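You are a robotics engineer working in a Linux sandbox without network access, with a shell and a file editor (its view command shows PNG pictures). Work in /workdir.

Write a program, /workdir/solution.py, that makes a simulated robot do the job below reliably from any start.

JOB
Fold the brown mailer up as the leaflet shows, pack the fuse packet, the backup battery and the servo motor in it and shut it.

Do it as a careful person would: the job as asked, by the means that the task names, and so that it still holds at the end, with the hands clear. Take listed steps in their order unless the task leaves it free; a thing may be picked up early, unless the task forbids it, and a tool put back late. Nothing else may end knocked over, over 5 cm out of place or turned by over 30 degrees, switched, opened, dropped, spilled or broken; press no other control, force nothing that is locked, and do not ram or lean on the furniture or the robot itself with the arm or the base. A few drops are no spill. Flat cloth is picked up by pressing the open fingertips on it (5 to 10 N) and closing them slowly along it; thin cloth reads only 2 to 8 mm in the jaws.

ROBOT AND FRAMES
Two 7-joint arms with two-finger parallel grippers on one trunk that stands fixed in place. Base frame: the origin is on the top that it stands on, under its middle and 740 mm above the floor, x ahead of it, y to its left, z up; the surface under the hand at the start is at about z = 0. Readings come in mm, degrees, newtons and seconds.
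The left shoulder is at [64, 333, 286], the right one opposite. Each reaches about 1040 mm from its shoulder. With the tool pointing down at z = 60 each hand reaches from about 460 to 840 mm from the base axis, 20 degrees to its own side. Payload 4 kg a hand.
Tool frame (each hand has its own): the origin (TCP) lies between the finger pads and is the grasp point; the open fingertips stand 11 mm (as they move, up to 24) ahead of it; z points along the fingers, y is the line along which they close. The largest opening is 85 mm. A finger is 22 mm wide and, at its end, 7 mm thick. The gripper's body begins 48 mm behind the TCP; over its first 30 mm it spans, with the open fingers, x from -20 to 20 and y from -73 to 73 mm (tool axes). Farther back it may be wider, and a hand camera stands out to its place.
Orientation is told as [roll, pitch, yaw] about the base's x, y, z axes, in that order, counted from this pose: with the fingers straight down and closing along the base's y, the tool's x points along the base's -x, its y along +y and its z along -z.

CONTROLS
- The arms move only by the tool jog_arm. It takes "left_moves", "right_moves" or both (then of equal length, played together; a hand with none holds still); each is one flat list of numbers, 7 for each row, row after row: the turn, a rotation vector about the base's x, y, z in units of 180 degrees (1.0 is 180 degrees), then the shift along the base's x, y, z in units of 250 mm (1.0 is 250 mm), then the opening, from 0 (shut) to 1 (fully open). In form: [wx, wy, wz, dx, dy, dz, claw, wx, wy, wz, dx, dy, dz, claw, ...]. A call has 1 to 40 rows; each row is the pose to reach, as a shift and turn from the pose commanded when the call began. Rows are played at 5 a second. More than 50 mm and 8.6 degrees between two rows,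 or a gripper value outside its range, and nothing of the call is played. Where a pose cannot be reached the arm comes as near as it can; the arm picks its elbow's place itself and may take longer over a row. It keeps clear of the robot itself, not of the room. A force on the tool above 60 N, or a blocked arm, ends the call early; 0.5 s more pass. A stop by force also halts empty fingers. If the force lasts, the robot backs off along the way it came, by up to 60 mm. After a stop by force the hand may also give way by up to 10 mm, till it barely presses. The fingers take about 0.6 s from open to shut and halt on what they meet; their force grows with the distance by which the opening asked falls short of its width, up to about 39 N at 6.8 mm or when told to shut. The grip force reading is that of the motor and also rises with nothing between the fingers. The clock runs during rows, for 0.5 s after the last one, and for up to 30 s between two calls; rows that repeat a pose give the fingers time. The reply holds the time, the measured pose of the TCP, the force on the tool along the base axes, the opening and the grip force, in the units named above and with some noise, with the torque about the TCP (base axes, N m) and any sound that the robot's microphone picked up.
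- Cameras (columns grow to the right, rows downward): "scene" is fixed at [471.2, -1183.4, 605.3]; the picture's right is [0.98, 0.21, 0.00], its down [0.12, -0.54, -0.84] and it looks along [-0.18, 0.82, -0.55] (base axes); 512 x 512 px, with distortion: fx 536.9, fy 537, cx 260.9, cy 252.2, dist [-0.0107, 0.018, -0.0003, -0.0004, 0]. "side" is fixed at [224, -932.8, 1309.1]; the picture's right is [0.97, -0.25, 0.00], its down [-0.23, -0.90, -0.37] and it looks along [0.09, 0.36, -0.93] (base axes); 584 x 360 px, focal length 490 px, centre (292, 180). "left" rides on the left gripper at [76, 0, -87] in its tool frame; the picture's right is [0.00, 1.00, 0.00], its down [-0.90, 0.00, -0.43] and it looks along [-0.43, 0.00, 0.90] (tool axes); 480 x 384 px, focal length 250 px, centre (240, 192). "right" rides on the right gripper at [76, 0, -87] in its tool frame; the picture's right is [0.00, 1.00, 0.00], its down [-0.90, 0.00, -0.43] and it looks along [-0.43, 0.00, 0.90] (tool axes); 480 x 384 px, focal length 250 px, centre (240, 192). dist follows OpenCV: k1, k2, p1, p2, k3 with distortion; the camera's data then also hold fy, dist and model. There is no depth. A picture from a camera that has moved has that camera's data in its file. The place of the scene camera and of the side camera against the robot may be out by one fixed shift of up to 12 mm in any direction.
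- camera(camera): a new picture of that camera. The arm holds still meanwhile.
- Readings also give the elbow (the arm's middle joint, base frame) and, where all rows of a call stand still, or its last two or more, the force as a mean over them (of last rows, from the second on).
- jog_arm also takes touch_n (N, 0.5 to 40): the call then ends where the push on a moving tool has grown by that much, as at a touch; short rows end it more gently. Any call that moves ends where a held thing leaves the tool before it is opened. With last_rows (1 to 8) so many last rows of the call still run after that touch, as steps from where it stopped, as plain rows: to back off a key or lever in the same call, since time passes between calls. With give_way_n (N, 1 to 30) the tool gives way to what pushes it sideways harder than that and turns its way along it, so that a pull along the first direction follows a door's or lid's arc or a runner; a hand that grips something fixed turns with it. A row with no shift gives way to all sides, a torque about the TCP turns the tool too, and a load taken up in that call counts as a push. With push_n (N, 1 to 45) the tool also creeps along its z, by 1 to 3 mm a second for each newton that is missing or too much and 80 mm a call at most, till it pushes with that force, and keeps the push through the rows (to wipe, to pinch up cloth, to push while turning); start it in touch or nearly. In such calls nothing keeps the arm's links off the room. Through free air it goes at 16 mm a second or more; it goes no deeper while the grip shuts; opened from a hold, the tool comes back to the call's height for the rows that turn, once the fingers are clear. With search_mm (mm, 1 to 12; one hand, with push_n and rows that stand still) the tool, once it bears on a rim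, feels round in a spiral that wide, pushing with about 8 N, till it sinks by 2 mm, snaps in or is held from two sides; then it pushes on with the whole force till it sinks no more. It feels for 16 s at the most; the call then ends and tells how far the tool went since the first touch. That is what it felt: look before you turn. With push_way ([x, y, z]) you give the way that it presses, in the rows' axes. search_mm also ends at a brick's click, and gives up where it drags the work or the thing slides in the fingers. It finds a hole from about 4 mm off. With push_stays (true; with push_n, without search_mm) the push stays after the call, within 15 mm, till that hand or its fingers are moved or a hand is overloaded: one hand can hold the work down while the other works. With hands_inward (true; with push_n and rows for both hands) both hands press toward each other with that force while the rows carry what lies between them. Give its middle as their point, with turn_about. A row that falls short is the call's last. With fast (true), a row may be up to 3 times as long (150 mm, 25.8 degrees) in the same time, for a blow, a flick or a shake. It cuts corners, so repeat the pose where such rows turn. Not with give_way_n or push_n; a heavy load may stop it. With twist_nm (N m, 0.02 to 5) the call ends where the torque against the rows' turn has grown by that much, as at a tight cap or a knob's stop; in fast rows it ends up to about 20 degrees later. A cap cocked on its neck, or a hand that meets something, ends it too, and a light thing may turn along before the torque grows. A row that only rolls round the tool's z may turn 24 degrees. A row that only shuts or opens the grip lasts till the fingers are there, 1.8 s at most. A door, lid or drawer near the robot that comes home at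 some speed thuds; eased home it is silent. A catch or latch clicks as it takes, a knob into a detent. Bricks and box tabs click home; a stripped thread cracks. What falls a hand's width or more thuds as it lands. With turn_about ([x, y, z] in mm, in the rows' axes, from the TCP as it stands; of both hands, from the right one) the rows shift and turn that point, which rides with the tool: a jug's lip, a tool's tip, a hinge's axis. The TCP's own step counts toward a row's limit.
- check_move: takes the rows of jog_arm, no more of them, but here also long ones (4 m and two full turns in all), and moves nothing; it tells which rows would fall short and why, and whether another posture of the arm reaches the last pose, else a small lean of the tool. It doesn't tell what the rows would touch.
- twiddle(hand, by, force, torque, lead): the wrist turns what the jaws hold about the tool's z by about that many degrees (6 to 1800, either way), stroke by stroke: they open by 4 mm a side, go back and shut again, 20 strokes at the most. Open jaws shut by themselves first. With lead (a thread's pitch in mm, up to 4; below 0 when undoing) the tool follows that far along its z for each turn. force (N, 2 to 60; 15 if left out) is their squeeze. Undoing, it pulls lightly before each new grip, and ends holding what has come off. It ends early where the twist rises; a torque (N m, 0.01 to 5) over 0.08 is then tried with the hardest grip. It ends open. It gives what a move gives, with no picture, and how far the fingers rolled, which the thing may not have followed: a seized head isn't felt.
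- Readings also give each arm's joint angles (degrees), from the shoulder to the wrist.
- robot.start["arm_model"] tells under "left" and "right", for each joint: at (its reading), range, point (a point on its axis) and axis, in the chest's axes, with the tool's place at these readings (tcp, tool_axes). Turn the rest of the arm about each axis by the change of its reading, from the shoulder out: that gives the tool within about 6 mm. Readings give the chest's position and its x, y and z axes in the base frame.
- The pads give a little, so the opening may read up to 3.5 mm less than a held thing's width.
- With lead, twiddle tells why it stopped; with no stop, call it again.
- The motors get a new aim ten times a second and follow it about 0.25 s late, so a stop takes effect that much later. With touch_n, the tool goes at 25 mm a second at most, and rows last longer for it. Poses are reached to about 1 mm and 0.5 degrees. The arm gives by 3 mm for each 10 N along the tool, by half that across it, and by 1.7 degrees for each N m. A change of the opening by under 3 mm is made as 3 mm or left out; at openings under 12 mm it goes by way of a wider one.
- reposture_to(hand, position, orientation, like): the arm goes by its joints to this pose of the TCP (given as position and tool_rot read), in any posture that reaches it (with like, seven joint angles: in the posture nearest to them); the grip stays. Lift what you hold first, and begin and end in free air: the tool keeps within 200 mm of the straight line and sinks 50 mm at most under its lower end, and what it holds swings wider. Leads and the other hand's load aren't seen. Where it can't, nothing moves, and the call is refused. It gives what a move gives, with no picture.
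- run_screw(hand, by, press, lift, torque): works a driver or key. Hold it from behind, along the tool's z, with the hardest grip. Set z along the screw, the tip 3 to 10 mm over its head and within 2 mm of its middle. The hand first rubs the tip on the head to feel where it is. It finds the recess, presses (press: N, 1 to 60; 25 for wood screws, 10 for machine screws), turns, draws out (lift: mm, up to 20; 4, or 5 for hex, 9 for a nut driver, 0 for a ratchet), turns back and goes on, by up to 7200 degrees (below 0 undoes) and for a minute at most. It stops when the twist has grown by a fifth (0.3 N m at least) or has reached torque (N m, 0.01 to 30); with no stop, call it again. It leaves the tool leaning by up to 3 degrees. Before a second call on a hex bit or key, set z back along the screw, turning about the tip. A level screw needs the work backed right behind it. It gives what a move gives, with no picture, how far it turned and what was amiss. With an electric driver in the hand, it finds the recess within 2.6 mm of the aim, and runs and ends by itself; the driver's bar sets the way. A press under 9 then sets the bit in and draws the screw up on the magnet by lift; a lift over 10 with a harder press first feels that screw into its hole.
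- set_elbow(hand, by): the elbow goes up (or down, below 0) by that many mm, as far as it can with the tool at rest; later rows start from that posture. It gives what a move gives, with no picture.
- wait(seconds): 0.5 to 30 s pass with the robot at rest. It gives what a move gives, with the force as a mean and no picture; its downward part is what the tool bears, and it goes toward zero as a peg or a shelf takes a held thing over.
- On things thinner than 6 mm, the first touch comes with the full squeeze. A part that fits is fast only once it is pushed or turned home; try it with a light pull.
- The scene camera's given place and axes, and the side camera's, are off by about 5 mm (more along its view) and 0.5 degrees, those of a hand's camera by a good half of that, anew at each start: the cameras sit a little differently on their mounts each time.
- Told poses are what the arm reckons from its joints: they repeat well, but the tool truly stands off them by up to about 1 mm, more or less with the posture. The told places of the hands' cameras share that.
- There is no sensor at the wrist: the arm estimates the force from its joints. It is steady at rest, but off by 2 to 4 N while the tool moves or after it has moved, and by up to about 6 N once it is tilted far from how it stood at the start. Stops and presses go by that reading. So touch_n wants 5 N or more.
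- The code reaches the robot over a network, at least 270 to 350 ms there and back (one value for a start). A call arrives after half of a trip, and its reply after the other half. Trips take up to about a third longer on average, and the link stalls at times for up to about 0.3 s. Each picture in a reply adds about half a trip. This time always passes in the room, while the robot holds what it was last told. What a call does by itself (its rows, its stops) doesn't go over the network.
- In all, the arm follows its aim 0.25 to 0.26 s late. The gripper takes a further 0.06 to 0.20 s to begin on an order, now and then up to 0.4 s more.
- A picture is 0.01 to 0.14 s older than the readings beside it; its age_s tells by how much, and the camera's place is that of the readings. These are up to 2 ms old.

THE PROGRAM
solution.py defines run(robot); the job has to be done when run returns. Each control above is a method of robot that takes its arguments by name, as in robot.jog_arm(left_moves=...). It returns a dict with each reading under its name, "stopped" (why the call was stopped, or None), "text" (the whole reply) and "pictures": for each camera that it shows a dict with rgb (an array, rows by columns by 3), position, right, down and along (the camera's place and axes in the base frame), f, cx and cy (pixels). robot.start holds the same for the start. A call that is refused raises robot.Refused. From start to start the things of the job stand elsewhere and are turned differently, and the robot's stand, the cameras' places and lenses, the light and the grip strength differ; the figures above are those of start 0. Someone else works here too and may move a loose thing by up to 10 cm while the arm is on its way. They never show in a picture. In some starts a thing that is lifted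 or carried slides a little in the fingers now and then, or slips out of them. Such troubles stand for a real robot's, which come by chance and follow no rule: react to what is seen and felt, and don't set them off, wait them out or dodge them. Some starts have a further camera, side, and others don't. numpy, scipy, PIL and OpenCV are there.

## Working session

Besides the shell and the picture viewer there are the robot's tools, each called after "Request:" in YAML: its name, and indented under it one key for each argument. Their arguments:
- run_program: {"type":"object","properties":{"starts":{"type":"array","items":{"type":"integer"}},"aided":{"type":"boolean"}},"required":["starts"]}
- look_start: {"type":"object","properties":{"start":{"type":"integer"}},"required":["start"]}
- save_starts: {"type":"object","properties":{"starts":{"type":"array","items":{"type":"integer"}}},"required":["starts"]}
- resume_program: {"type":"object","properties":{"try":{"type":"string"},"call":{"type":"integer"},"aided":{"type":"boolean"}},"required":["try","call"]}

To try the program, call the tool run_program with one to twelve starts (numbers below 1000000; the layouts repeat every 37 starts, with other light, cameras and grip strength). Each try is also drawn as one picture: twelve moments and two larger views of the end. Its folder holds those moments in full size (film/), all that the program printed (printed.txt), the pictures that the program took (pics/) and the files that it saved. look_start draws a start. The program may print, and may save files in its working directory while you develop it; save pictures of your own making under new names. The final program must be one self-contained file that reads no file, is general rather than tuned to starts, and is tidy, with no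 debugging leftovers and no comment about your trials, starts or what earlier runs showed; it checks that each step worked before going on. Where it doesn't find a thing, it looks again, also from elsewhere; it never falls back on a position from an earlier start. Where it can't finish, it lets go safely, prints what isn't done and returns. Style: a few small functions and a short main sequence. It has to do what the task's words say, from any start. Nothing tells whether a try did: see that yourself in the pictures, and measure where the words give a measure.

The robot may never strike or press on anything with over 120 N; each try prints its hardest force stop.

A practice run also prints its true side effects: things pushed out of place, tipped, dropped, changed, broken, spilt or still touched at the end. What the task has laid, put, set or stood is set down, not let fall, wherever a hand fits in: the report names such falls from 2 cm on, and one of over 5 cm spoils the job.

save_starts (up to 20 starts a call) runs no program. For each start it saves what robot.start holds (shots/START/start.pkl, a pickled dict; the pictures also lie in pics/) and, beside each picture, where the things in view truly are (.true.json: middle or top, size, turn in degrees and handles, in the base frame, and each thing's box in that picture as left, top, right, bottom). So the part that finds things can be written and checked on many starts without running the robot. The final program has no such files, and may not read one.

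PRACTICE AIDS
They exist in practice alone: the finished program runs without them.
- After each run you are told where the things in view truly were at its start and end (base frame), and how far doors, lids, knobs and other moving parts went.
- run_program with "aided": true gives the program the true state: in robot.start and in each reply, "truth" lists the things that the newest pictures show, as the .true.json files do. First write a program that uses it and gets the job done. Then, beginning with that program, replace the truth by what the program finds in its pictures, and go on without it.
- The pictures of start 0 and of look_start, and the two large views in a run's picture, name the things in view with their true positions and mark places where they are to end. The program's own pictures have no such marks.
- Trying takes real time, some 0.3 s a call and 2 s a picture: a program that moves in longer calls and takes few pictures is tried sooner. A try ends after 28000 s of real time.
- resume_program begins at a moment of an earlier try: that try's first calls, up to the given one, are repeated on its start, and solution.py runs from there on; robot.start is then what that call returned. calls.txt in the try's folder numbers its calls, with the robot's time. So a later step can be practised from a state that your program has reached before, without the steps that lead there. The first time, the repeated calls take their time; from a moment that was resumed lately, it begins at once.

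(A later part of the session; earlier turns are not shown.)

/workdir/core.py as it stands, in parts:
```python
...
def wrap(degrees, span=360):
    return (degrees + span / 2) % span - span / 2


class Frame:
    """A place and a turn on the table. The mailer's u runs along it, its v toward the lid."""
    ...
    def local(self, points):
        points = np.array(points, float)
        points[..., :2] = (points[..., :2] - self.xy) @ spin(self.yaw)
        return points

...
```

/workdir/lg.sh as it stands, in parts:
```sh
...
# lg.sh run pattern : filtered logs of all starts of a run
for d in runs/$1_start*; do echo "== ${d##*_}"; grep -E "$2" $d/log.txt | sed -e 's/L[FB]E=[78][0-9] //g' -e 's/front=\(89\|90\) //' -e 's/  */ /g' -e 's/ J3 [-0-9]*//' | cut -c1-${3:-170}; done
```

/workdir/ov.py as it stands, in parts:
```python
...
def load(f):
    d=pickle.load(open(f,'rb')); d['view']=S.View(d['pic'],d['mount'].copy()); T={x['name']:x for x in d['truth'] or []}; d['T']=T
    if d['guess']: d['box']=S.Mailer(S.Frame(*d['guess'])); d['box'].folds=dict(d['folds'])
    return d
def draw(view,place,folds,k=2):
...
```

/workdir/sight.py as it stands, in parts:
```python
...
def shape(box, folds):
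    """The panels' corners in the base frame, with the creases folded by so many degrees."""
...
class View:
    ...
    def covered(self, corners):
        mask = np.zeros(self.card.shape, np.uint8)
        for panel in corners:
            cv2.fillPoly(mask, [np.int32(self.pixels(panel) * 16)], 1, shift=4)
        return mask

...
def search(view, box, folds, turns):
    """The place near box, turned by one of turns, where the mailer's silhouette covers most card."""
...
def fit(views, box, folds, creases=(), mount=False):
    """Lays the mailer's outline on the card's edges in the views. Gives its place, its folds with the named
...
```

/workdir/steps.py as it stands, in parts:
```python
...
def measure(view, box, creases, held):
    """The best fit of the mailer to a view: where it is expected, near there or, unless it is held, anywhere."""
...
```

```bash
cd /workdir; grep -E 'inspect' runs/070_start33/log.txt | tail -9 | cut -c1-110; grep -E 'inspect' runs/070_start8/log.txt | tail -9 | cut -c1-110; cat ov.py
```

```text
#250 t640 inspect err[-2.2 -0.9  1.1] share=0.83 lid=-4.36 tuck=69.0 | LBE=90 LFE=90 LIW=88 LLW=-5 LOW=90 LWT=
#252 t643 inspect err[-2.7 -1.5  1.6] share=0.93 lid=-3.41 | LLW=-5 LOW=90 LWT=92 lid=-2 RBE=90 RFE=90 RIW=87 
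#262 t667 inspect err[3.9 2.2 0.3] share=0.58 left wing=96.0 | back=90 front=90 LLW=97 lid=-2 RBE=90 RFE=90 RI
#266 t676 inspect err[-2.1 -1.6  1. ] share=0.89 lid=-3.22 | LLW=97 LOW=90 LWT=92 lid=-2 RBE=90 RFE=90 RIW=87 
#278 t715 inspect err[0.3 0.4 0.5] share=0.85 lid=84.11 | back=91 front=89 lid=91 RBE=90 RFE=90 RIW=87 RLW=94 
#280 t717 inspect err[0.5 0.6 0.5] share=0.84 lid=83.07 | back=91 front=89 lid=91 RBE=90 RFE=90 RIW=87 RLW=94 
#289 t750 inspect err[0.  0.5 0.5] share=0.85 lid=82.95 | back=91 front=89 lid=91 RBE=90 RFE=90 RIW=87 RLW=94 
#291 t752 inspect err[-0.2  0.5  0.5] share=0.84 lid=83.26 | back=91 front=89 lid=91 RBE=90 RFE=90 RIW=87 RLW=
#300 t785 inspect err[-0.1  0.7  0.4] share=0.85 lid=83.17 | back=91 front=89 lid=91 RBE=90 RFE=90 RIW=88 RLW=
#287 t675 inspect err[-1.5  1.5  0.3] share=0.64 lid=-11.4 tuck=69.0 | LBE=90 LFE=90 LIW=86 LOW=90 LWT=93 RFE=
#289 t678 inspect err[-2.9 -0.6  1.6] share=0.74 lid=-3.09 | LOW=90 LWT=93 RBE=90 RFE=90 RIW=96 RLW=96 ROW=90 
#299 t701 inspect err[0.8 0.8 0.5] share=0.74 left wing=96.0 | back=89 front=90 LLW=96 RBE=90 RFE=90 RIW=96 RL
#303 t709 inspect err[-2.7 -0.   1.3] share=0.8 lid=-2.86 | LLW=96 LOW=90 LWT=93 RBE=90 RFE=90 RIW=96 RLW=95 R
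#315 t748 inspect err[-0.3  2.7 -0.3] share=0.82 lid=83.02 | back=91 front=89 lid=91 RBE=90 RFE=90 RIW=96 RLW=
#317 t750 inspect err[-0.1  2.9 -0.3] share=0.83 lid=83.1 | back=91 front=89 lid=91 RBE=90 RFE=90 RIW=96 RLW=9
#326 t783 inspect err[ 0.4  2.4 -0.3] share=0.81 lid=82.98 | back=91 front=89 lid=91 RBE=90 RFE=90 RIW=96 RLW=
#328 t785 inspect err[ 0.6  2.4 -0.3] share=0.77 lid=83.2 | back=91 front=89 lid=91 RBE=90 RFE=90 RIW=96 RLW=9
#337 t817 inspect err[ 0.3  1.7 -0.7] share=0.76 lid=90.0 | back=91 front=89 lid=91 RBE=90 RFE=90 RIW=96 RLW=9
"""overlay of the fit on pickled views: ov.py out.png cols scale file..."""
import sys, pickle, numpy as np, cv2, os
os.environ['FAKE']='1'
import solution as S, mont
def load(f):
    d=pickle.load(open(f,'rb')); d['view']=S.View(d['pic'],d['mount'].copy()); T={x['name']:x for x in d['truth'] or []}; d['T']=T
    if d['guess']: d['box']=S.Mailer(S.Frame(*d['guess'])); d['box'].folds=dict(d['folds'])
    return d
def draw(view,place,folds,k=2):
    im=cv2.resize(np.uint8(view.picture['rgb']),None,fx=k,fy=k,interpolation=cv2.INTER_CUBIC)
    if place is None: return im
    C=S.shape(place,folds)
    n,nrm,e,pl=view.outline(C,3); P=view.pixels((S.EDGE_POINTS@np.vstack(C))[n])
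    for p,q,nn,a in zip(P,e,nrm,pl):
        ok=a>.45 and abs((p-q)@nn+view.mount[6])<1.5
        cv2.circle(im,tuple(np.int32((p+.5)*k)),2,(0,255,0) if ok else (255,0,0),-1)
    return im
if __name__=='__main__':
    ims=[];L=[]
    for f in sys.argv[4:]:
        d=load(f)
        if d['guess']:
            place,folds,share=S.measure(d['view'],d['box'],d['creases'],False); ims.append(draw(d['view'],place,folds)); L.append(f[5:]+' %.2f'%share)
        else: ims.append(draw(d['view'],None,None)); L.append(f[5:])
    mont.montage(ims,sys.argv[1],int(sys.argv[2]),float(sys.argv[3]),labels=L)
```

```bash
cd /workdir; python3 ov.py v/a.png 3 0.5 runs/070_start33/v278.pkl runs/070_start8/v315.pkl runs/070_start8/v337.pkl; ls runs/070_start8 | grep -v pkl; grep -E '^#33[0-9]' runs/070_start8/log.txt | cut -c1-200
```

```text
calls.txt
film
film.png
log.txt
pics
printed.txt
solution.py
#333 t806 pressed err[ 0.6  2.4 -0.3]  | front=89 LBE=90 LFE=90 LIW=87 LLW=96 LOW=90 LWT=93 lid=91 RFE=90 RWT=83 tuck=88 | r [ 24 -33  62] F[-2  3  9] gap 51.2 J3 18
#337 t817 inspect err[ 0.3  1.7 -0.7] share=0.76 lid=90.0 | back=91 front=89 lid=91 RBE=90 RFE=90 RIW=96 RLW=95 ROW=90 RWT=83 tuck=88
```

View /workdir/v/a.png

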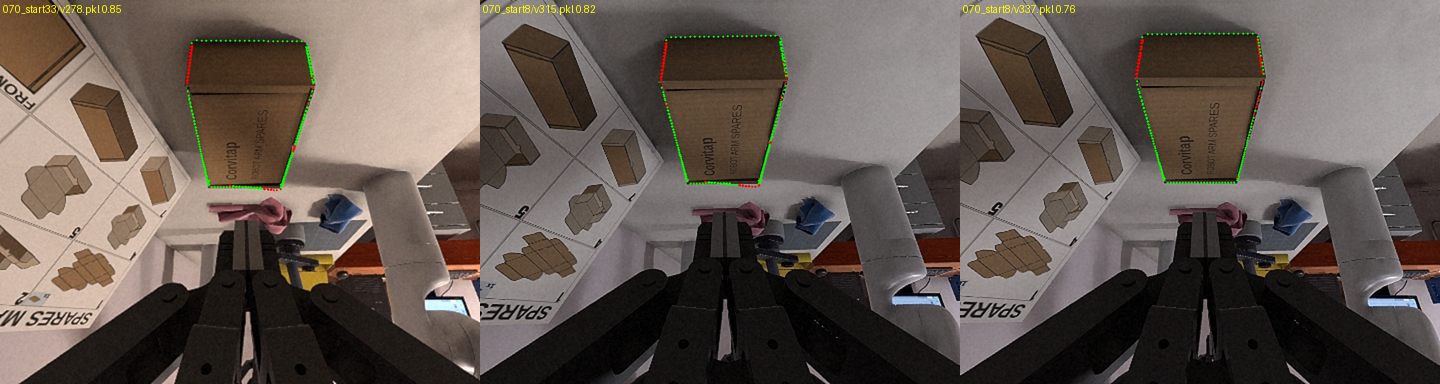

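```bash
cd /workdir; cat > t1.py <<'E'
import ov, numpy as np, cv2, solution as S
for f in ['runs/070_start33/v278.pkl','runs/070_start33/v289.pkl','runs/070_start33/v300.pkl','runs/070_start8/v315.pkl','runs/070_start8/v326.pkl','runs/070_start8/v337.pkl']:
    d=ov.load(f); v=d['view']; box=d['box']; box.folds['lid']=90
    p=S.search(v,box,box.folds,range(-6,7,3))
    p1,f1,s1=S.fit([v],p,box.folds,[])
    p2,f2,s2=S.fit([v],p1,box.folds,['lid'])
    sc=[(v.votes*v.covered(S.shape(p1,{**box.folds,'lid':a}))).sum() for a in (90,87,84,81,78)]
    sd=[(v.votes*cv2.dilate(v.covered(S.shape(p1,{**box.folds,'lid':a})),np.ones((3,3)))).sum() for a in (90,87,84,81,78)]
    t=d['T']['brown mailer']
    print(f[-16:], round(s1,2), round(s2,2), round(f2['lid'],1), np.round(np.array(sc)-sc[0]), np.round(np.array(sd)-sd[0]), p1.local(t['centre'][:2]).round(1), round(S.wrap(t['yaw']-p1.yaw,180),1))
print(box.folds)
im=ov.draw(v,p1,box.folds,4)[60:850,500:1400]; cv2.imwrite('v/a.png',cv2.resize(im,None,fx=.8,fy=.8)[...,::-1])
E
python3 t1.py
```

```text
start33/v278.pkl 0.8 0.86 84.1 [   0.    0.  -63. -246. -407.] [   0.    0. -125. -330. -498.] [0.3 0.2] 0.3
start33/v289.pkl 0.77 0.86 82.9 [   0.    0.  -43. -165. -325.] [   0.    0.  -90. -302. -474.] [0.1 0.3] 0.3
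start33/v300.pkl 0.79 0.86 83.2 [   0.    0.  -51. -197. -357.] [   0.    0.  -94. -297. -469.] [-0.   0.5] 0.3
_start8/v315.pkl 0.71 0.83 83.3 [   0.    0.  -40. -156. -295.] [   0.    0.  -87. -255. -401.] [-0.2  2.2] -0.6
_start8/v326.pkl 0.74 0.74 80.2 [   0.    0.  -49. -156. -278.] [   0.    0.  -55. -204. -330.] [0.4 1.7] -0.7
_start8/v337.pkl 0.76 0.79 90.0 [   0.    0.  -64. -169. -303.] [   0.    0.  -77. -224. -367.] [0.3 1.7] -0.7
{'front': 90, 'back': 90, 'lid': 90, 'left back ear': 90, 'right back ear': 90, 'left front ear': 90, 'right front ear': 90, 'right wall': 90, 'right inner wall': 90, 'right rim': 90, 'left wall': 90, 'left inner wall': 90, 'left rim': 90, 'right wing': np.float64(96.0), 'tuck': 90, 'left wing': np.float64(95.99999999998515)}
```

View /workdir/v/a.png

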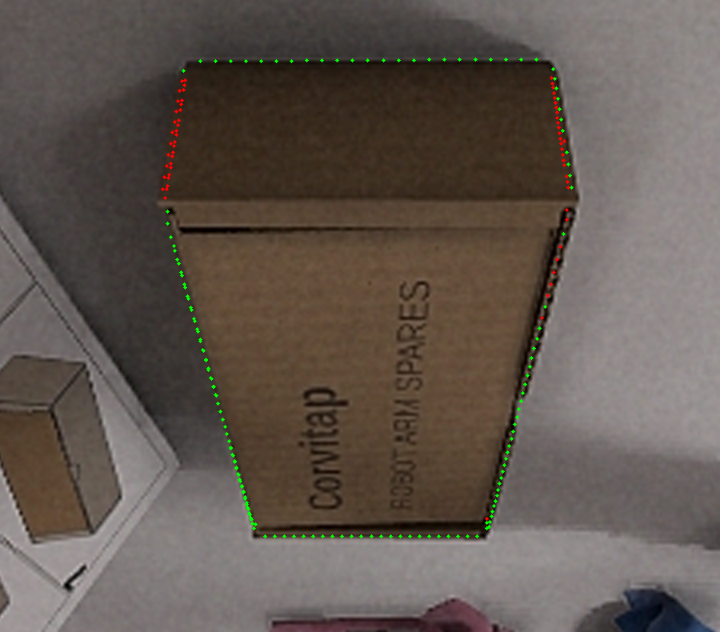

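```bash
cd /workdir; for s in 31:150,162 17:158,188 8:178,211; do n=${s%%:*}; r=${s##*:}; echo == $n; awk -v a=${r%,*} -v b=${r#*,} '{k=$1; sub("#","",k); if (k+0>=a && k+0<=b) print}' runs/070_start$n/log.txt | sed -e 's/[LR][FB]E=90 //g' -e 's/front=\(89\|90\) //' -e 's/  */ /g' -e 's/ J3 [-0-9]*//' | grep -v -E 'pinch|inspect' | cut -c1-190; done
```

```text
== 31
#151 t377 up err[-5.1 1.8 0.6] | LBE=80 LFE=83 RIW=57 ROW=90 RWT=10 | r [102 -18 53] F[ 0 -1 0] gap 45.5
#152 t381 down err[-4.3 1.2 0.6] | back=80 LBE=80 LFE=83 RIW=126 ROW=90 RWT=34 | r [ 99 -18 21] F[-3 0 3] gap 27.1
#153 t384 shut err[-2.9 1.5 -0.4] | back=80 LBE=80 LFE=83 RIW=123 ROW=90 RWT=57 | r [ 92 -18 16] F[-7 -2 8] gap 9.2
#155 t388 astride err[-2. 4.5 0.6] | back=81 LBE=80 LFE=83 RIW=121 ROW=90 RWT=58 | r [92 33 26] F[-4 -3 -1] gap 9.7
#156 t393 latched err[-2. 4.5 0.6] clicks=0 | back=83 LBE=80 LFE=83 RIW=102 ROW=90 RWT=79 | r [92 31 19] F[-8 11 36] gap 9.7 o[-63 -55 38]
 #157 jog_arm ['heard: click, click']
#160 t402 AGAIN what=locking the right wall | LBE=80 LFE=83 RIW=91 ROW=90 RWT=88
== 17
#158 t404 rest err[-1.8 0.3 0.2] | LFE=86 LIW=44 LWT=2 RIW=90 ROW=90 RWT=89 | l [-146 -18 138] F[-1 2 1] gap 24.0
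#160 t412 up err[-1.2 1.1 0.2] | LIW=64 LOW=90 LWT=7 RIW=90 ROW=90 RWT=89 | l [-102 -18 52] F[-1 0 0] gap 46.4
#161 t416 down err[-0.4 0.4 0.2] | LIW=138 LOW=90 LWT=16 RIW=90 ROW=90 RWT=89 | l [-100 -18 23] F[-3 1 10] gap 27.5
#162 t418 shut err[-0.4 0.4 0.2] | LIW=123 LOW=90 LWT=56 RIW=90 ROW=90 RWT=89 | l [-96 -18 15] F[-2 1 8] gap 9.1
#164 t423 astride err[-1.3 2.5 -0.8] tilt 1 | LIW=124 LOW=90 LWT=53 RIW=90 ROW=90 RWT=89 | l [-95 33 27] F[ 1 -2 2] gap 11.5
#165 t427 latched err[ 1.6 1.3 -0.8] clicks=0 | LIW=109 LOW=90 LWT=69 RIW=90 ROW=90 RWT=89 | l [-93 31 20] F[-12 11 39] gap 11.2 o[ 68 -58 39]
#169 t436 AGAIN what=locking the left wall | LBE=85 LFE=87 LIW=74 LOW=51 LWT=38 RIW=90 ROW=90 RWT=89
#177 t454 up err[-0.4 0. 0.6] | LBE=89 LFE=89 LIW=74 LOW=88 LWT=38 RIW=90 ROW=90 RWT=89 | l [-101 -18 52] F[-2 0 0] gap 46.4
#178 t458 down err[ 0.2 0.8 -0.4] | LIW=108 LOW=90 LWT=52 RIW=90 ROW=90 RWT=89 | l [-100 -18 20] F[-3 2 5] gap 25.9
#179 t460 shut err[ 1.7 0.9 -0.4] | LIW=121 LOW=90 LWT=59 RIW=90 ROW=90 RWT=89 | l [-94 -18 17] F[-2 1 8] gap 9.1
#181 t465 astride err[ 0.1 2.2 -0.4] | LIW=121 LOW=90 LWT=58 RIW=90 ROW=90 RWT=89 | l [-94 34 27] F[ 0 -1 2] gap 9.6
 #182 jog_arm ['heard: click, click', 'stopped in row 5 (left hand): the held thing left the tool; the commanded pose is now the measured one']
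 #183 jog_arm ['stopped in row 4 (left hand): the held thing left the tool; the commanded pose is now the measured one']
 #184 jog_arm ['stopped in row 4 (left hand): the held thing left the tool; the commanded pose is now the measured one']
 #185 jog_arm ['stopped in row 5 (left hand): the held thing left the tool; the commanded pose is now the measured one']
 #186 jog_arm ['stopped in row 6 (left hand): the held thing left the tool; the commanded pose is now the measured one']
#187 t478 latched err[ 5.4 -0.8 -2.4] clicks=2 | LIW=87 LOW=90 LWT=94 RIW=90 ROW=90 RWT=89 | l [-89 31 17] F[-4 12 38] gap 10.9 o[ 69 -60 39]
== 8
#178 t434 rest err[-1.8 -0.1 0.5] tilt 6 | LBE=80 LFE=66 LIW=25 LWT=54 RIW=92 ROW=90 RWT=88 | l [-147 -19 138] F[0 2 1] gap 24.0
#180 t441 up err[ 7.4 0. -0.5] tilt 1 | LBE=88 LFE=89 LIW=28 LOW=80 LWT=55 RIW=95 ROW=90 RWT=84 | l [-103 -18 52] F[ 1 -1 2] gap 46.0
#181 t445 down err[ 6. -0.1 0.5] tilt 1 | LBE=89 LIW=75 LOW=89 LWT=89 RIW=95 ROW=90 RWT=84 | l [-99 -18 20] F[3 1 4] gap 26.4
#182 t448 shut err[ 3.2 -0.4 0.5] | LIW=104 LOW=90 LWT=71 RIW=95 ROW=90 RWT=84 | l [-90 -18 21] F[ 3 2 11] gap 13.2
#184 t452 astride err[ 2.3 1.7 -0.5] tilt 1 | LIW=109 LOW=90 LWT=70 RIW=95 ROW=90 RWT=84 | l [-93 31 28] F[ 7 -4 0] gap 10.4
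#185 t457 latched err[ 6. -0.1 -0.5] tilt 1 clicks=0 | LIW=109 LOW=90 LWT=69 RIW=95 ROW=90 RWT=84 | l [-89 28 20] F[-5 10 37] gap 10.8 o[ 65 -58 38]
#189 t466 AGAIN what=locking the left wall | LIW=109 LOW=90 LWT=70 RIW=95 ROW=90 RWT=84
#197 t483 up err[-1.2 0.4 0.3] | LIW=108 LOW=90 LWT=70 RIW=95 ROW=90 RWT=84 | l [-102 -18 53] F[ 2 -1 2] gap 46.0
#198 t487 down err[-1.2 0.4 0.3] | LIW=84 LOW=90 LWT=75 RIW=95 ROW=90 RWT=84 | l [-101 -18 20] F[-1 2 4] gap 26.8
#199 t489 shut err[-0.4 -0.2 0.3] | LIW=109 LOW=90 LWT=71 RIW=95 ROW=90 RWT=84 | l [-96 -19 18] F[-4 2 10] gap 9.2
#201 t493 astride err[-0.5 1.2 -0.7] | LIW=100 LOW=90 LWT=80 RIW=95 ROW=90 RWT=84 | l [-96 33 27] F[ 0 -1 0] gap 9.6
 #202 jog_arm ['heard: click, click', 'stopped in row 3 (left hand): the held thing left the tool; the commanded pose is now the measured one']
 #203 jog_arm ['stopped in row 4 (left hand): the held thing left the tool; the commanded pose is now the measured one']
 #204 jog_arm ['stopped in row 4 (left hand): the held thing left the tool; the commanded pose is now the measured one']
 #205 jog_arm ['stopped in row 4 (left hand): the held thing left the tool; the commanded pose is now the measured one']
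 #206 jog_arm ['stopped in row 4 (left hand): the held thing left the tool; the commanded pose is now the measured one']
 #207 jog_arm ['stopped in row 4 (left hand): the held thing left the tool; the commanded pose is now the measured one']
 #208 jog_arm ['stopped in row 4 (left hand): the held thing left the tool; the commanded pose is now the measured one']
 #209 jog_arm ['stopped in row 4 (left hand): the held thing left the tool; the commanded pose is now the measured one']
#210 t509 latched err[ 7.7 -3. -1.7] tilt 1 clicks=2 | front=91 LIW=86 LOW=90 LWT=94 RIW=95 ROW=90 RWT=84 | l [-87 29 17] F[-4 11 38] gap 10.0 o[ 73 -62 39]
```

```bash
cd /workdir; cat runs/*/log.txt | grep -o "heard: [^']*" | sort | uniq -c; awk '{k=$1; sub("#","",k); if (k+0>=240 && k+0<=300) print}' runs/070_start17/log.txt | sed -e 's/[LR][FB]E=90 //g' -e 's/[LR]\(IW\|OW\|WT\)=[0-9]* //g' -e 's/front=\(89\|90\) //' -e 's/  */ /g' | cut -c1-210; ls runs/070_start17/*.pkl | tail -8
```

```text
     16 heard: click, click
#242 t593 inspect err[-0.2 1.9 -0.2] share=0.89 right wing=96.0 | back=90 RLW=98
#246 t602 inspect err[-1.8 1.1 0.8] share=0.89 lid=-0.89 | RLW=98 RWT=88
#248 t606 pinch gap=2.9 | back=90 RLW=95 RWT=88
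#253 t612 inspect err[-1.7 1.2 1.3] share=0.88 lid=-1.96 | RLW=95 RWT=88
#255 t616 pinch gap=2.9 | back=89 RLW=96 RWT=88
#257 t622 pinch gap=2.9 | back=89 lid=-2 RLW=96 RWT=88
#258 t631 tuck err[-0.2 1.4 -0.7] | LLW=-16 RLW=96 tuck=126 | l [-59 33 155] F[ 3 -5 2] gap 3.2 J3 50
#263 t644 inspect err[-2.6 -0.8 2.7] share=0.79 lid=-1.44 tuck=1.74 | LLW=-4 RLW=95 tuck=68
#263 t644 AGAIN what=folding the tuck | LLW=-4 RLW=95 tuck=68
#265 t646 inspect err[-2.3 0.4 1.8] share=0.86 lid=-2.5 | LLW=-4 RLW=95 tuck=68
#267 t651 pinch gap=3.2 | back=89 LLW=-4 RLW=95 RWT=88
#269 t657 pinch gap=0.0 | back=89 LLW=-4 RLW=95 tuck=68
#269 t657 TROUBLE what=folding the tuck why=the jaws missed the wall | back=89 LLW=-4 RLW=95 tuck=68
#281 t677 AGAIN what=folding the tuck | LLW=-4 RLW=95 tuck=68
#283 t679 inspect err[-2.6 0.4 2. ] share=0.8 lid=-1.65 | back=89 RLW=95 tuck=68
#285 t684 pinch gap=3.2 | back=89 RLW=96 RWT=88
 #286 jog_arm ['the left upper arm leant on something, up to 86 N', 'hardest press of base, trunk or arm so far: 83 N', 'stopped in row 6 (left hand): the arm was blocked (upper arm on something outside); the c
#286 t688 TROUBLE what=folding the tuck why=a hand was held up (stopped in row 6 (left hand): the arm was blocked (upper arm on something outside); the commanded pose is now the measured one) | back=89 LLW=-4 R
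 #287 jog_arm ['the left upper arm leant on something, up to 13 N', 'hardest press of base, trunk or arm so far: 83 N']
 #288 jog_arm ['the left upper arm leant on something, up to 8 N', 'hardest press of base, trunk or arm so far: 83 N']
 #289 jog_arm ['the left upper arm leant on something, up to 25 N', 'hardest press of base, trunk or arm so far: 83 N']
 #290 jog_arm ['the left upper arm leant on something, up to 49 N', 'hardest press of base, trunk or arm so far: 83 N', 'stopped in row 1 (left hand): the arm was blocked (upper arm on something outside); the c
 #291 jog_arm ['hardest press of base, trunk or arm so far: 83 N']
 #292 jog_arm ['hardest press of base, trunk or arm so far: 83 N']
 #293 jog_arm ['the left upper arm leant on something, up to 21 N', 'hardest press of base, trunk or arm so far: 83 N']
 #294 jog_arm ['the left upper arm leant on something, up to 57 N', 'hardest press of base, trunk or arm so far: 83 N']
 #295 jog_arm ['hardest press of base, trunk or arm so far: 83 N']
 #296 jog_arm ['hardest press of base, trunk or arm so far: 83 N']
 #297 jog_arm ['hardest press of base, trunk or arm so far: 83 N']
 #298 jog_arm ['hardest press of base, trunk or arm so far: 83 N']
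#298 t706 AGAIN what=folding the tuck | LLW=-4 RLW=95 tuck=68
 #299 jog_arm ['hardest press of base, trunk or arm so far: 83 N']
 #300 jog_arm ['hardest press of base, trunk or arm so far: 83 N']
runs/070_start17/v230.pkl
runs/070_start17/v232.pkl
runs/070_start17/v242.pkl
runs/070_start17/v246.pkl
runs/070_start17/v253.pkl
runs/070_start17/v263.pkl
runs/070_start17/v265.pkl
runs/070_start17/v283.pkl
```

```bash
cd /workdir; python3 ov.py v/a.png 3 0.5 runs/070_start17/v263.pkl runs/070_start33/v250.pkl runs/070_start8/v287.pkl; sed -n '283,288p' runs/070_start17/calls.txt | cut -c1-200; ls runs/070_start17/film; cat runs/070_start17/film/*.txt 2>/dev/null | head
```

```text
283 679.2 s camera
284 681.9 s jog_arm
285 683.6 s jog_arm
286 687.7 s jog_arm
287 689.2 s jog_arm
288 690.8 s jog_arm
00_0s.png
01_34s.png
02_69s.png
03_103s.png
04_136s.png
05_177s.png
06_236s.png
07_293s.png
08_365s.png
09_454s.png
10_593s.png
11_720s.png
```

View /workdir/v/a.png

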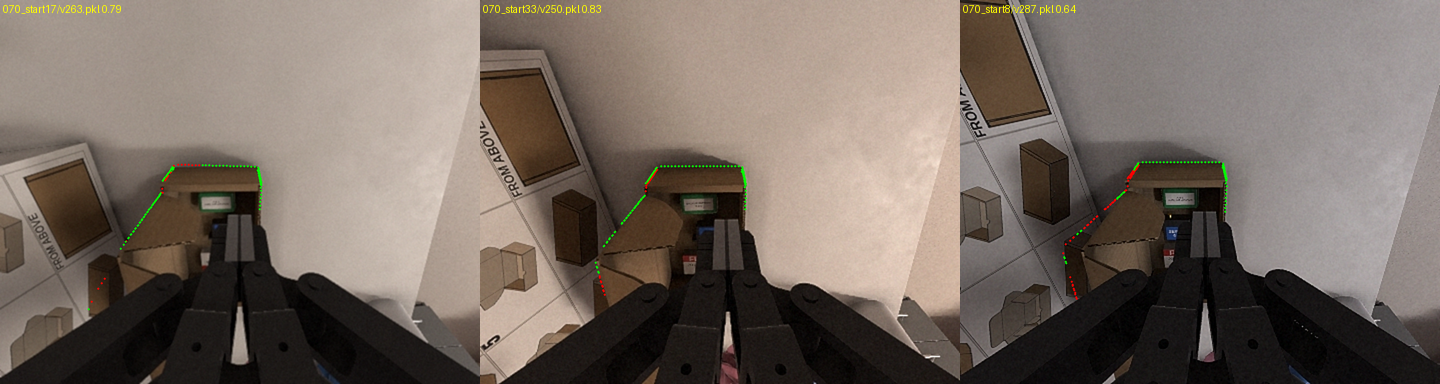

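```bash
cd /workdir; cat > t2.py <<'E'
import ov, glob, numpy as np, solution as S
for s in (8,17,33):
  for f in sorted(glob.glob(f'runs/070_start{s}/v*.pkl')):
    d=ov.load(f)
    if not d['guess'] or d['box'].folds.get('right wall',0)<89: continue
    v=d['view']; box=d['box']; t=d['T'].get('brown mailer')
    if not t: continue
    cam=box.local(v.picture['position']).round(0)
    e=lambda p: np.r_[p.local(t['centre'][:2]), S.wrap(t['yaw']-p.yaw,180)].round(1)
    lid=d['T'].get('brown mailer lid',{}).get('now')
    lid=[x['now'] for n,x in d['T'].items() if n.startswith('brown mailer lid') and n.count(' ')==2]
    if cam[0]<-50 or (lid and lid[0]>50): continue
    p0=S.Frame(*d['place'])
    box.folds['lid']=-1
    p,fo,sh=S.measure(v,box,[],False)
    print(s,f[-7:-4],cam,d['creases'],'was',e(p0),round(d['values']['share'],2),'fixed',e(p),round(sh,2),np.round(lid,1))
E
python3 t2.py
```

```text
8 157 [216. -32. 271.] ['lid', 'left wall', 'left inner wall'] was [-2.2  3.   0.3] 0.82 fixed [-2.3  3.   0.2] 0.76 []
8 164 [216. -31. 271.] ['lid', 'left wall', 'left inner wall'] was [-2.1  2.7  0.5] 0.83 fixed [-2.1  2.9  0.2] 0.74 []
8 191 [216. -31. 271.] ['lid', 'left wall', 'left inner wall'] was [-1.4  3.2  0.3] 0.83 fixed [-1.5  3.2  0.2] 0.71 []
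8 216 [  -1. -115.  222.] () was [ 1.1  2.2 -0.3] 0.85 fixed [ 1.1  2.2 -0.3] 0.95 [0.3]
8 227 [  -1. -114.  222.] () was [ 0.9  2.2 -0.4] 0.85 fixed [ 1.   2.2 -0.4] 0.95 [0.3]
8 229 [  -0. -113.  222.] () was [ 0.9  2.  -0.4] 0.85 fixed [ 0.9  2.  -0.4] 0.96 [0.3]
8 240 [  -0. -113.  222.] () was [ 0.8  1.9 -0.3] 0.85 fixed [ 0.8  1.9 -0.3] 0.94 [0.3]
8 242 [  -1. -114.  222.] () was [ 0.9  1.9 -0.3] 0.85 fixed [ 0.9  1.9 -0.3] 0.97 [0.3]
8 253 [   0. -115.  222.] () was [ 0.7  2.  -0.4] 0.84 fixed [ 0.7  2.  -0.4] 0.95 [0.3]
8 255 [216. -31. 270.] ['lid'] was [-1.6  2.8 -0.2] 0.74 fixed [-1.6  2.8 -0.2] 0.82 []
8 262 [216. -31. 270.] ['lid'] was [-1.9  2.5  0.2] 0.76 fixed [-1.9  2.4  0.2] 0.76 []
8 273 [112. -97. 306.] ['right wing'] was [-0.1  2.8 -0.9] 0.86 fixed [-0.1  2.8 -0.8] 0.9 [-0.8]
8 277 [215. -32. 272.] ['lid'] was [-1.2  1.7  1.3] 0.81 fixed [-1.6  0.7  1.9] 0.83 []
8 287 [216. -32. 331.] ['lid', 'tuck'] was [-1.5  1.5  0.3] 0.64 fixed [-3.  -2.8  3. ] 0.78 [-1.4]
8 289 [215. -30. 270.] ['lid'] was [-2.9 -0.6  1.6] 0.74 fixed [-3.5 -2.   2.5] 0.8 [-1.4]
8 303 [216. -31. 271.] ['lid'] was [-2.7 -0.   1.3] 0.8 fixed [-3.1 -1.4  2.2] 0.8 [-1.3]
17 137 [216. -31. 270.] ['lid', 'left wall', 'left inner wall'] was [-1.1  3.1 -0.2] 0.83 fixed [-1.2  3.1 -0.3] 0.7 []
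17 144 [216. -31. 270.] ['lid', 'left wall', 'left inner wall'] was [-2.1  3.1  0.2] 0.79 fixed [-2.2  3.   0.1] 0.66 []
17 171 [216. -31. 271.] ['lid', 'left wall', 'left inner wall'] was [-2.1  2.7  0.6] 0.73 fixed [-2.2  2.5  0.5] 0.69 []
17 193 [  -0. -114.  223.] () was [1.  2.1 0.5] 0.86 fixed [1.  2.1 0.5] 0.92 [1.5]
17 204 [   0. -114.  223.] () was [1.3 2.  0.5] 0.86 fixed [1.3 2.  0.5] 0.93 [1.5]
17 206 [  -0. -113.  222.] () was [1.2 2.  0.5] 0.87 fixed [1.2 2.  0.5] 0.94 [1.5]
17 217 [  -0. -114.  222.] () was [0.7 2.4 0.5] 0.84 fixed [0.7 2.5 0.5] 0.93 [1.5]
17 219 [   0. -114.  222.] () was [0.6 2.3 0.5] 0.83 fixed [0.6 2.4 0.5] 0.91 [1.5]
17 230 [  -1. -114.  222.] () was [0.7 2.2 0.5] 0.87 fixed [0.7 2.2 0.6] 0.92 [1.5]
17 232 [217. -32. 270.] ['lid'] was [-1.7  3.4  0.7] 0.85 fixed [-1.6  3.4  0.7] 0.86 []
17 242 [114. -98. 307.] ['right wing'] was [-0.2  1.9 -0.2] 0.89 fixed [-0.2  2.  -0.4] 0.86 [0.1]
17 246 [216. -31. 270.] ['lid'] was [-1.8  1.1  0.8] 0.89 fixed [-1.8  1.2  0.7] 0.86 []
17 253 [216. -31. 271.] ['lid'] was [-1.7  1.2  1.3] 0.88 fixed [-2.   0.1  1.9] 0.88 []
17 263 [216. -31. 330.] ['lid', 'tuck'] was [-2.6 -0.8  2.7] 0.79 fixed [-2.8 -1.3  3.1] 0.8 [-0.3]
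17 265 [216. -30. 271.] ['lid'] was [-2.3  0.4  1.8] 0.86 fixed [-2.8 -1.1  2.8] 0.81 [-0.3]
17 283 [216. -32. 272.] ['lid'] was [-2.6  0.4  2. ] 0.8 fixed [-3.  -0.5  2.6] 0.82 [-0.2]
33 153 [214. -30. 270.] ['lid', 'left wall', 'left inner wall'] was [-1.2  0.8  0.3] 0.82 fixed [-1.4  0.1  0.6] 0.68 []
33 160 [215. -30. 270.] ['lid', 'left wall', 'left inner wall'] was [-1.7  0.2 -0.1] 0.79 fixed [-1.9 -0.1 -0.1] 0.69 []
33 187 [  -1. -112.  222.] () was [1.8 0.2 0.3] 0.86 fixed [1.8 0.1 0.3] 0.91 [-0.9]
33 198 [  -1. -112.  222.] () was [ 1.8 -0.2  0.4] 0.86 fixed [ 1.8 -0.3  0.3] 0.9 [-0.9]
33 200 [  -1. -112.  223.] () was [1.7 0.1 0.3] 0.84 fixed [1.7 0.1 0.3] 0.9 [-0.9]
33 211 [  -1. -112.  222.] () was [ 1.7 -0.1  0.3] 0.85 fixed [ 1.7 -0.2  0.3] 0.9 [-0.9]
33 213 [  -1. -112.  222.] () was [1.5 0.1 0.3] 0.86 fixed [1.5 0.  0.3] 0.92 [-0.9]
33 224 [  -1. -112.  222.] () was [1.9 0.  0.4] 0.85 fixed [ 1.9 -0.   0.3] 0.92 [-0.9]
33 226 [215. -30. 271.] ['lid'] was [-1.4  0.3  0.3] 0.81 fixed [-1.6  0.3  0.2] 0.85 []
33 236 [113. -96. 308.] ['right wing'] was [-0.9 -0.3  0.4] 0.79 fixed [-0.9 -0.4  0.6] 0.8 [-2.]
33 240 [214. -31. 271.] ['lid'] was [-2.2 -1.3  1.1] 0.91 fixed [-2.7 -3.   2.1] 0.86 []
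33 250 [214. -31. 331.] ['lid', 'tuck'] was [-2.2 -0.9  1.1] 0.83 fixed [-2.9 -3.3  2.6] 0.76 [-2.4]
33 252 [216. -29. 270.] ['lid'] was [-2.7 -1.5  1.6] 0.93 fixed [-3.6 -4.1  3.2] 0.7 [-2.4]
33 266 [215. -30. 270.] ['lid'] was [-2.1 -1.6  1. ] 0.89 fixed [-3.  -3.9  2.4] 0.68 [-2.4]
```

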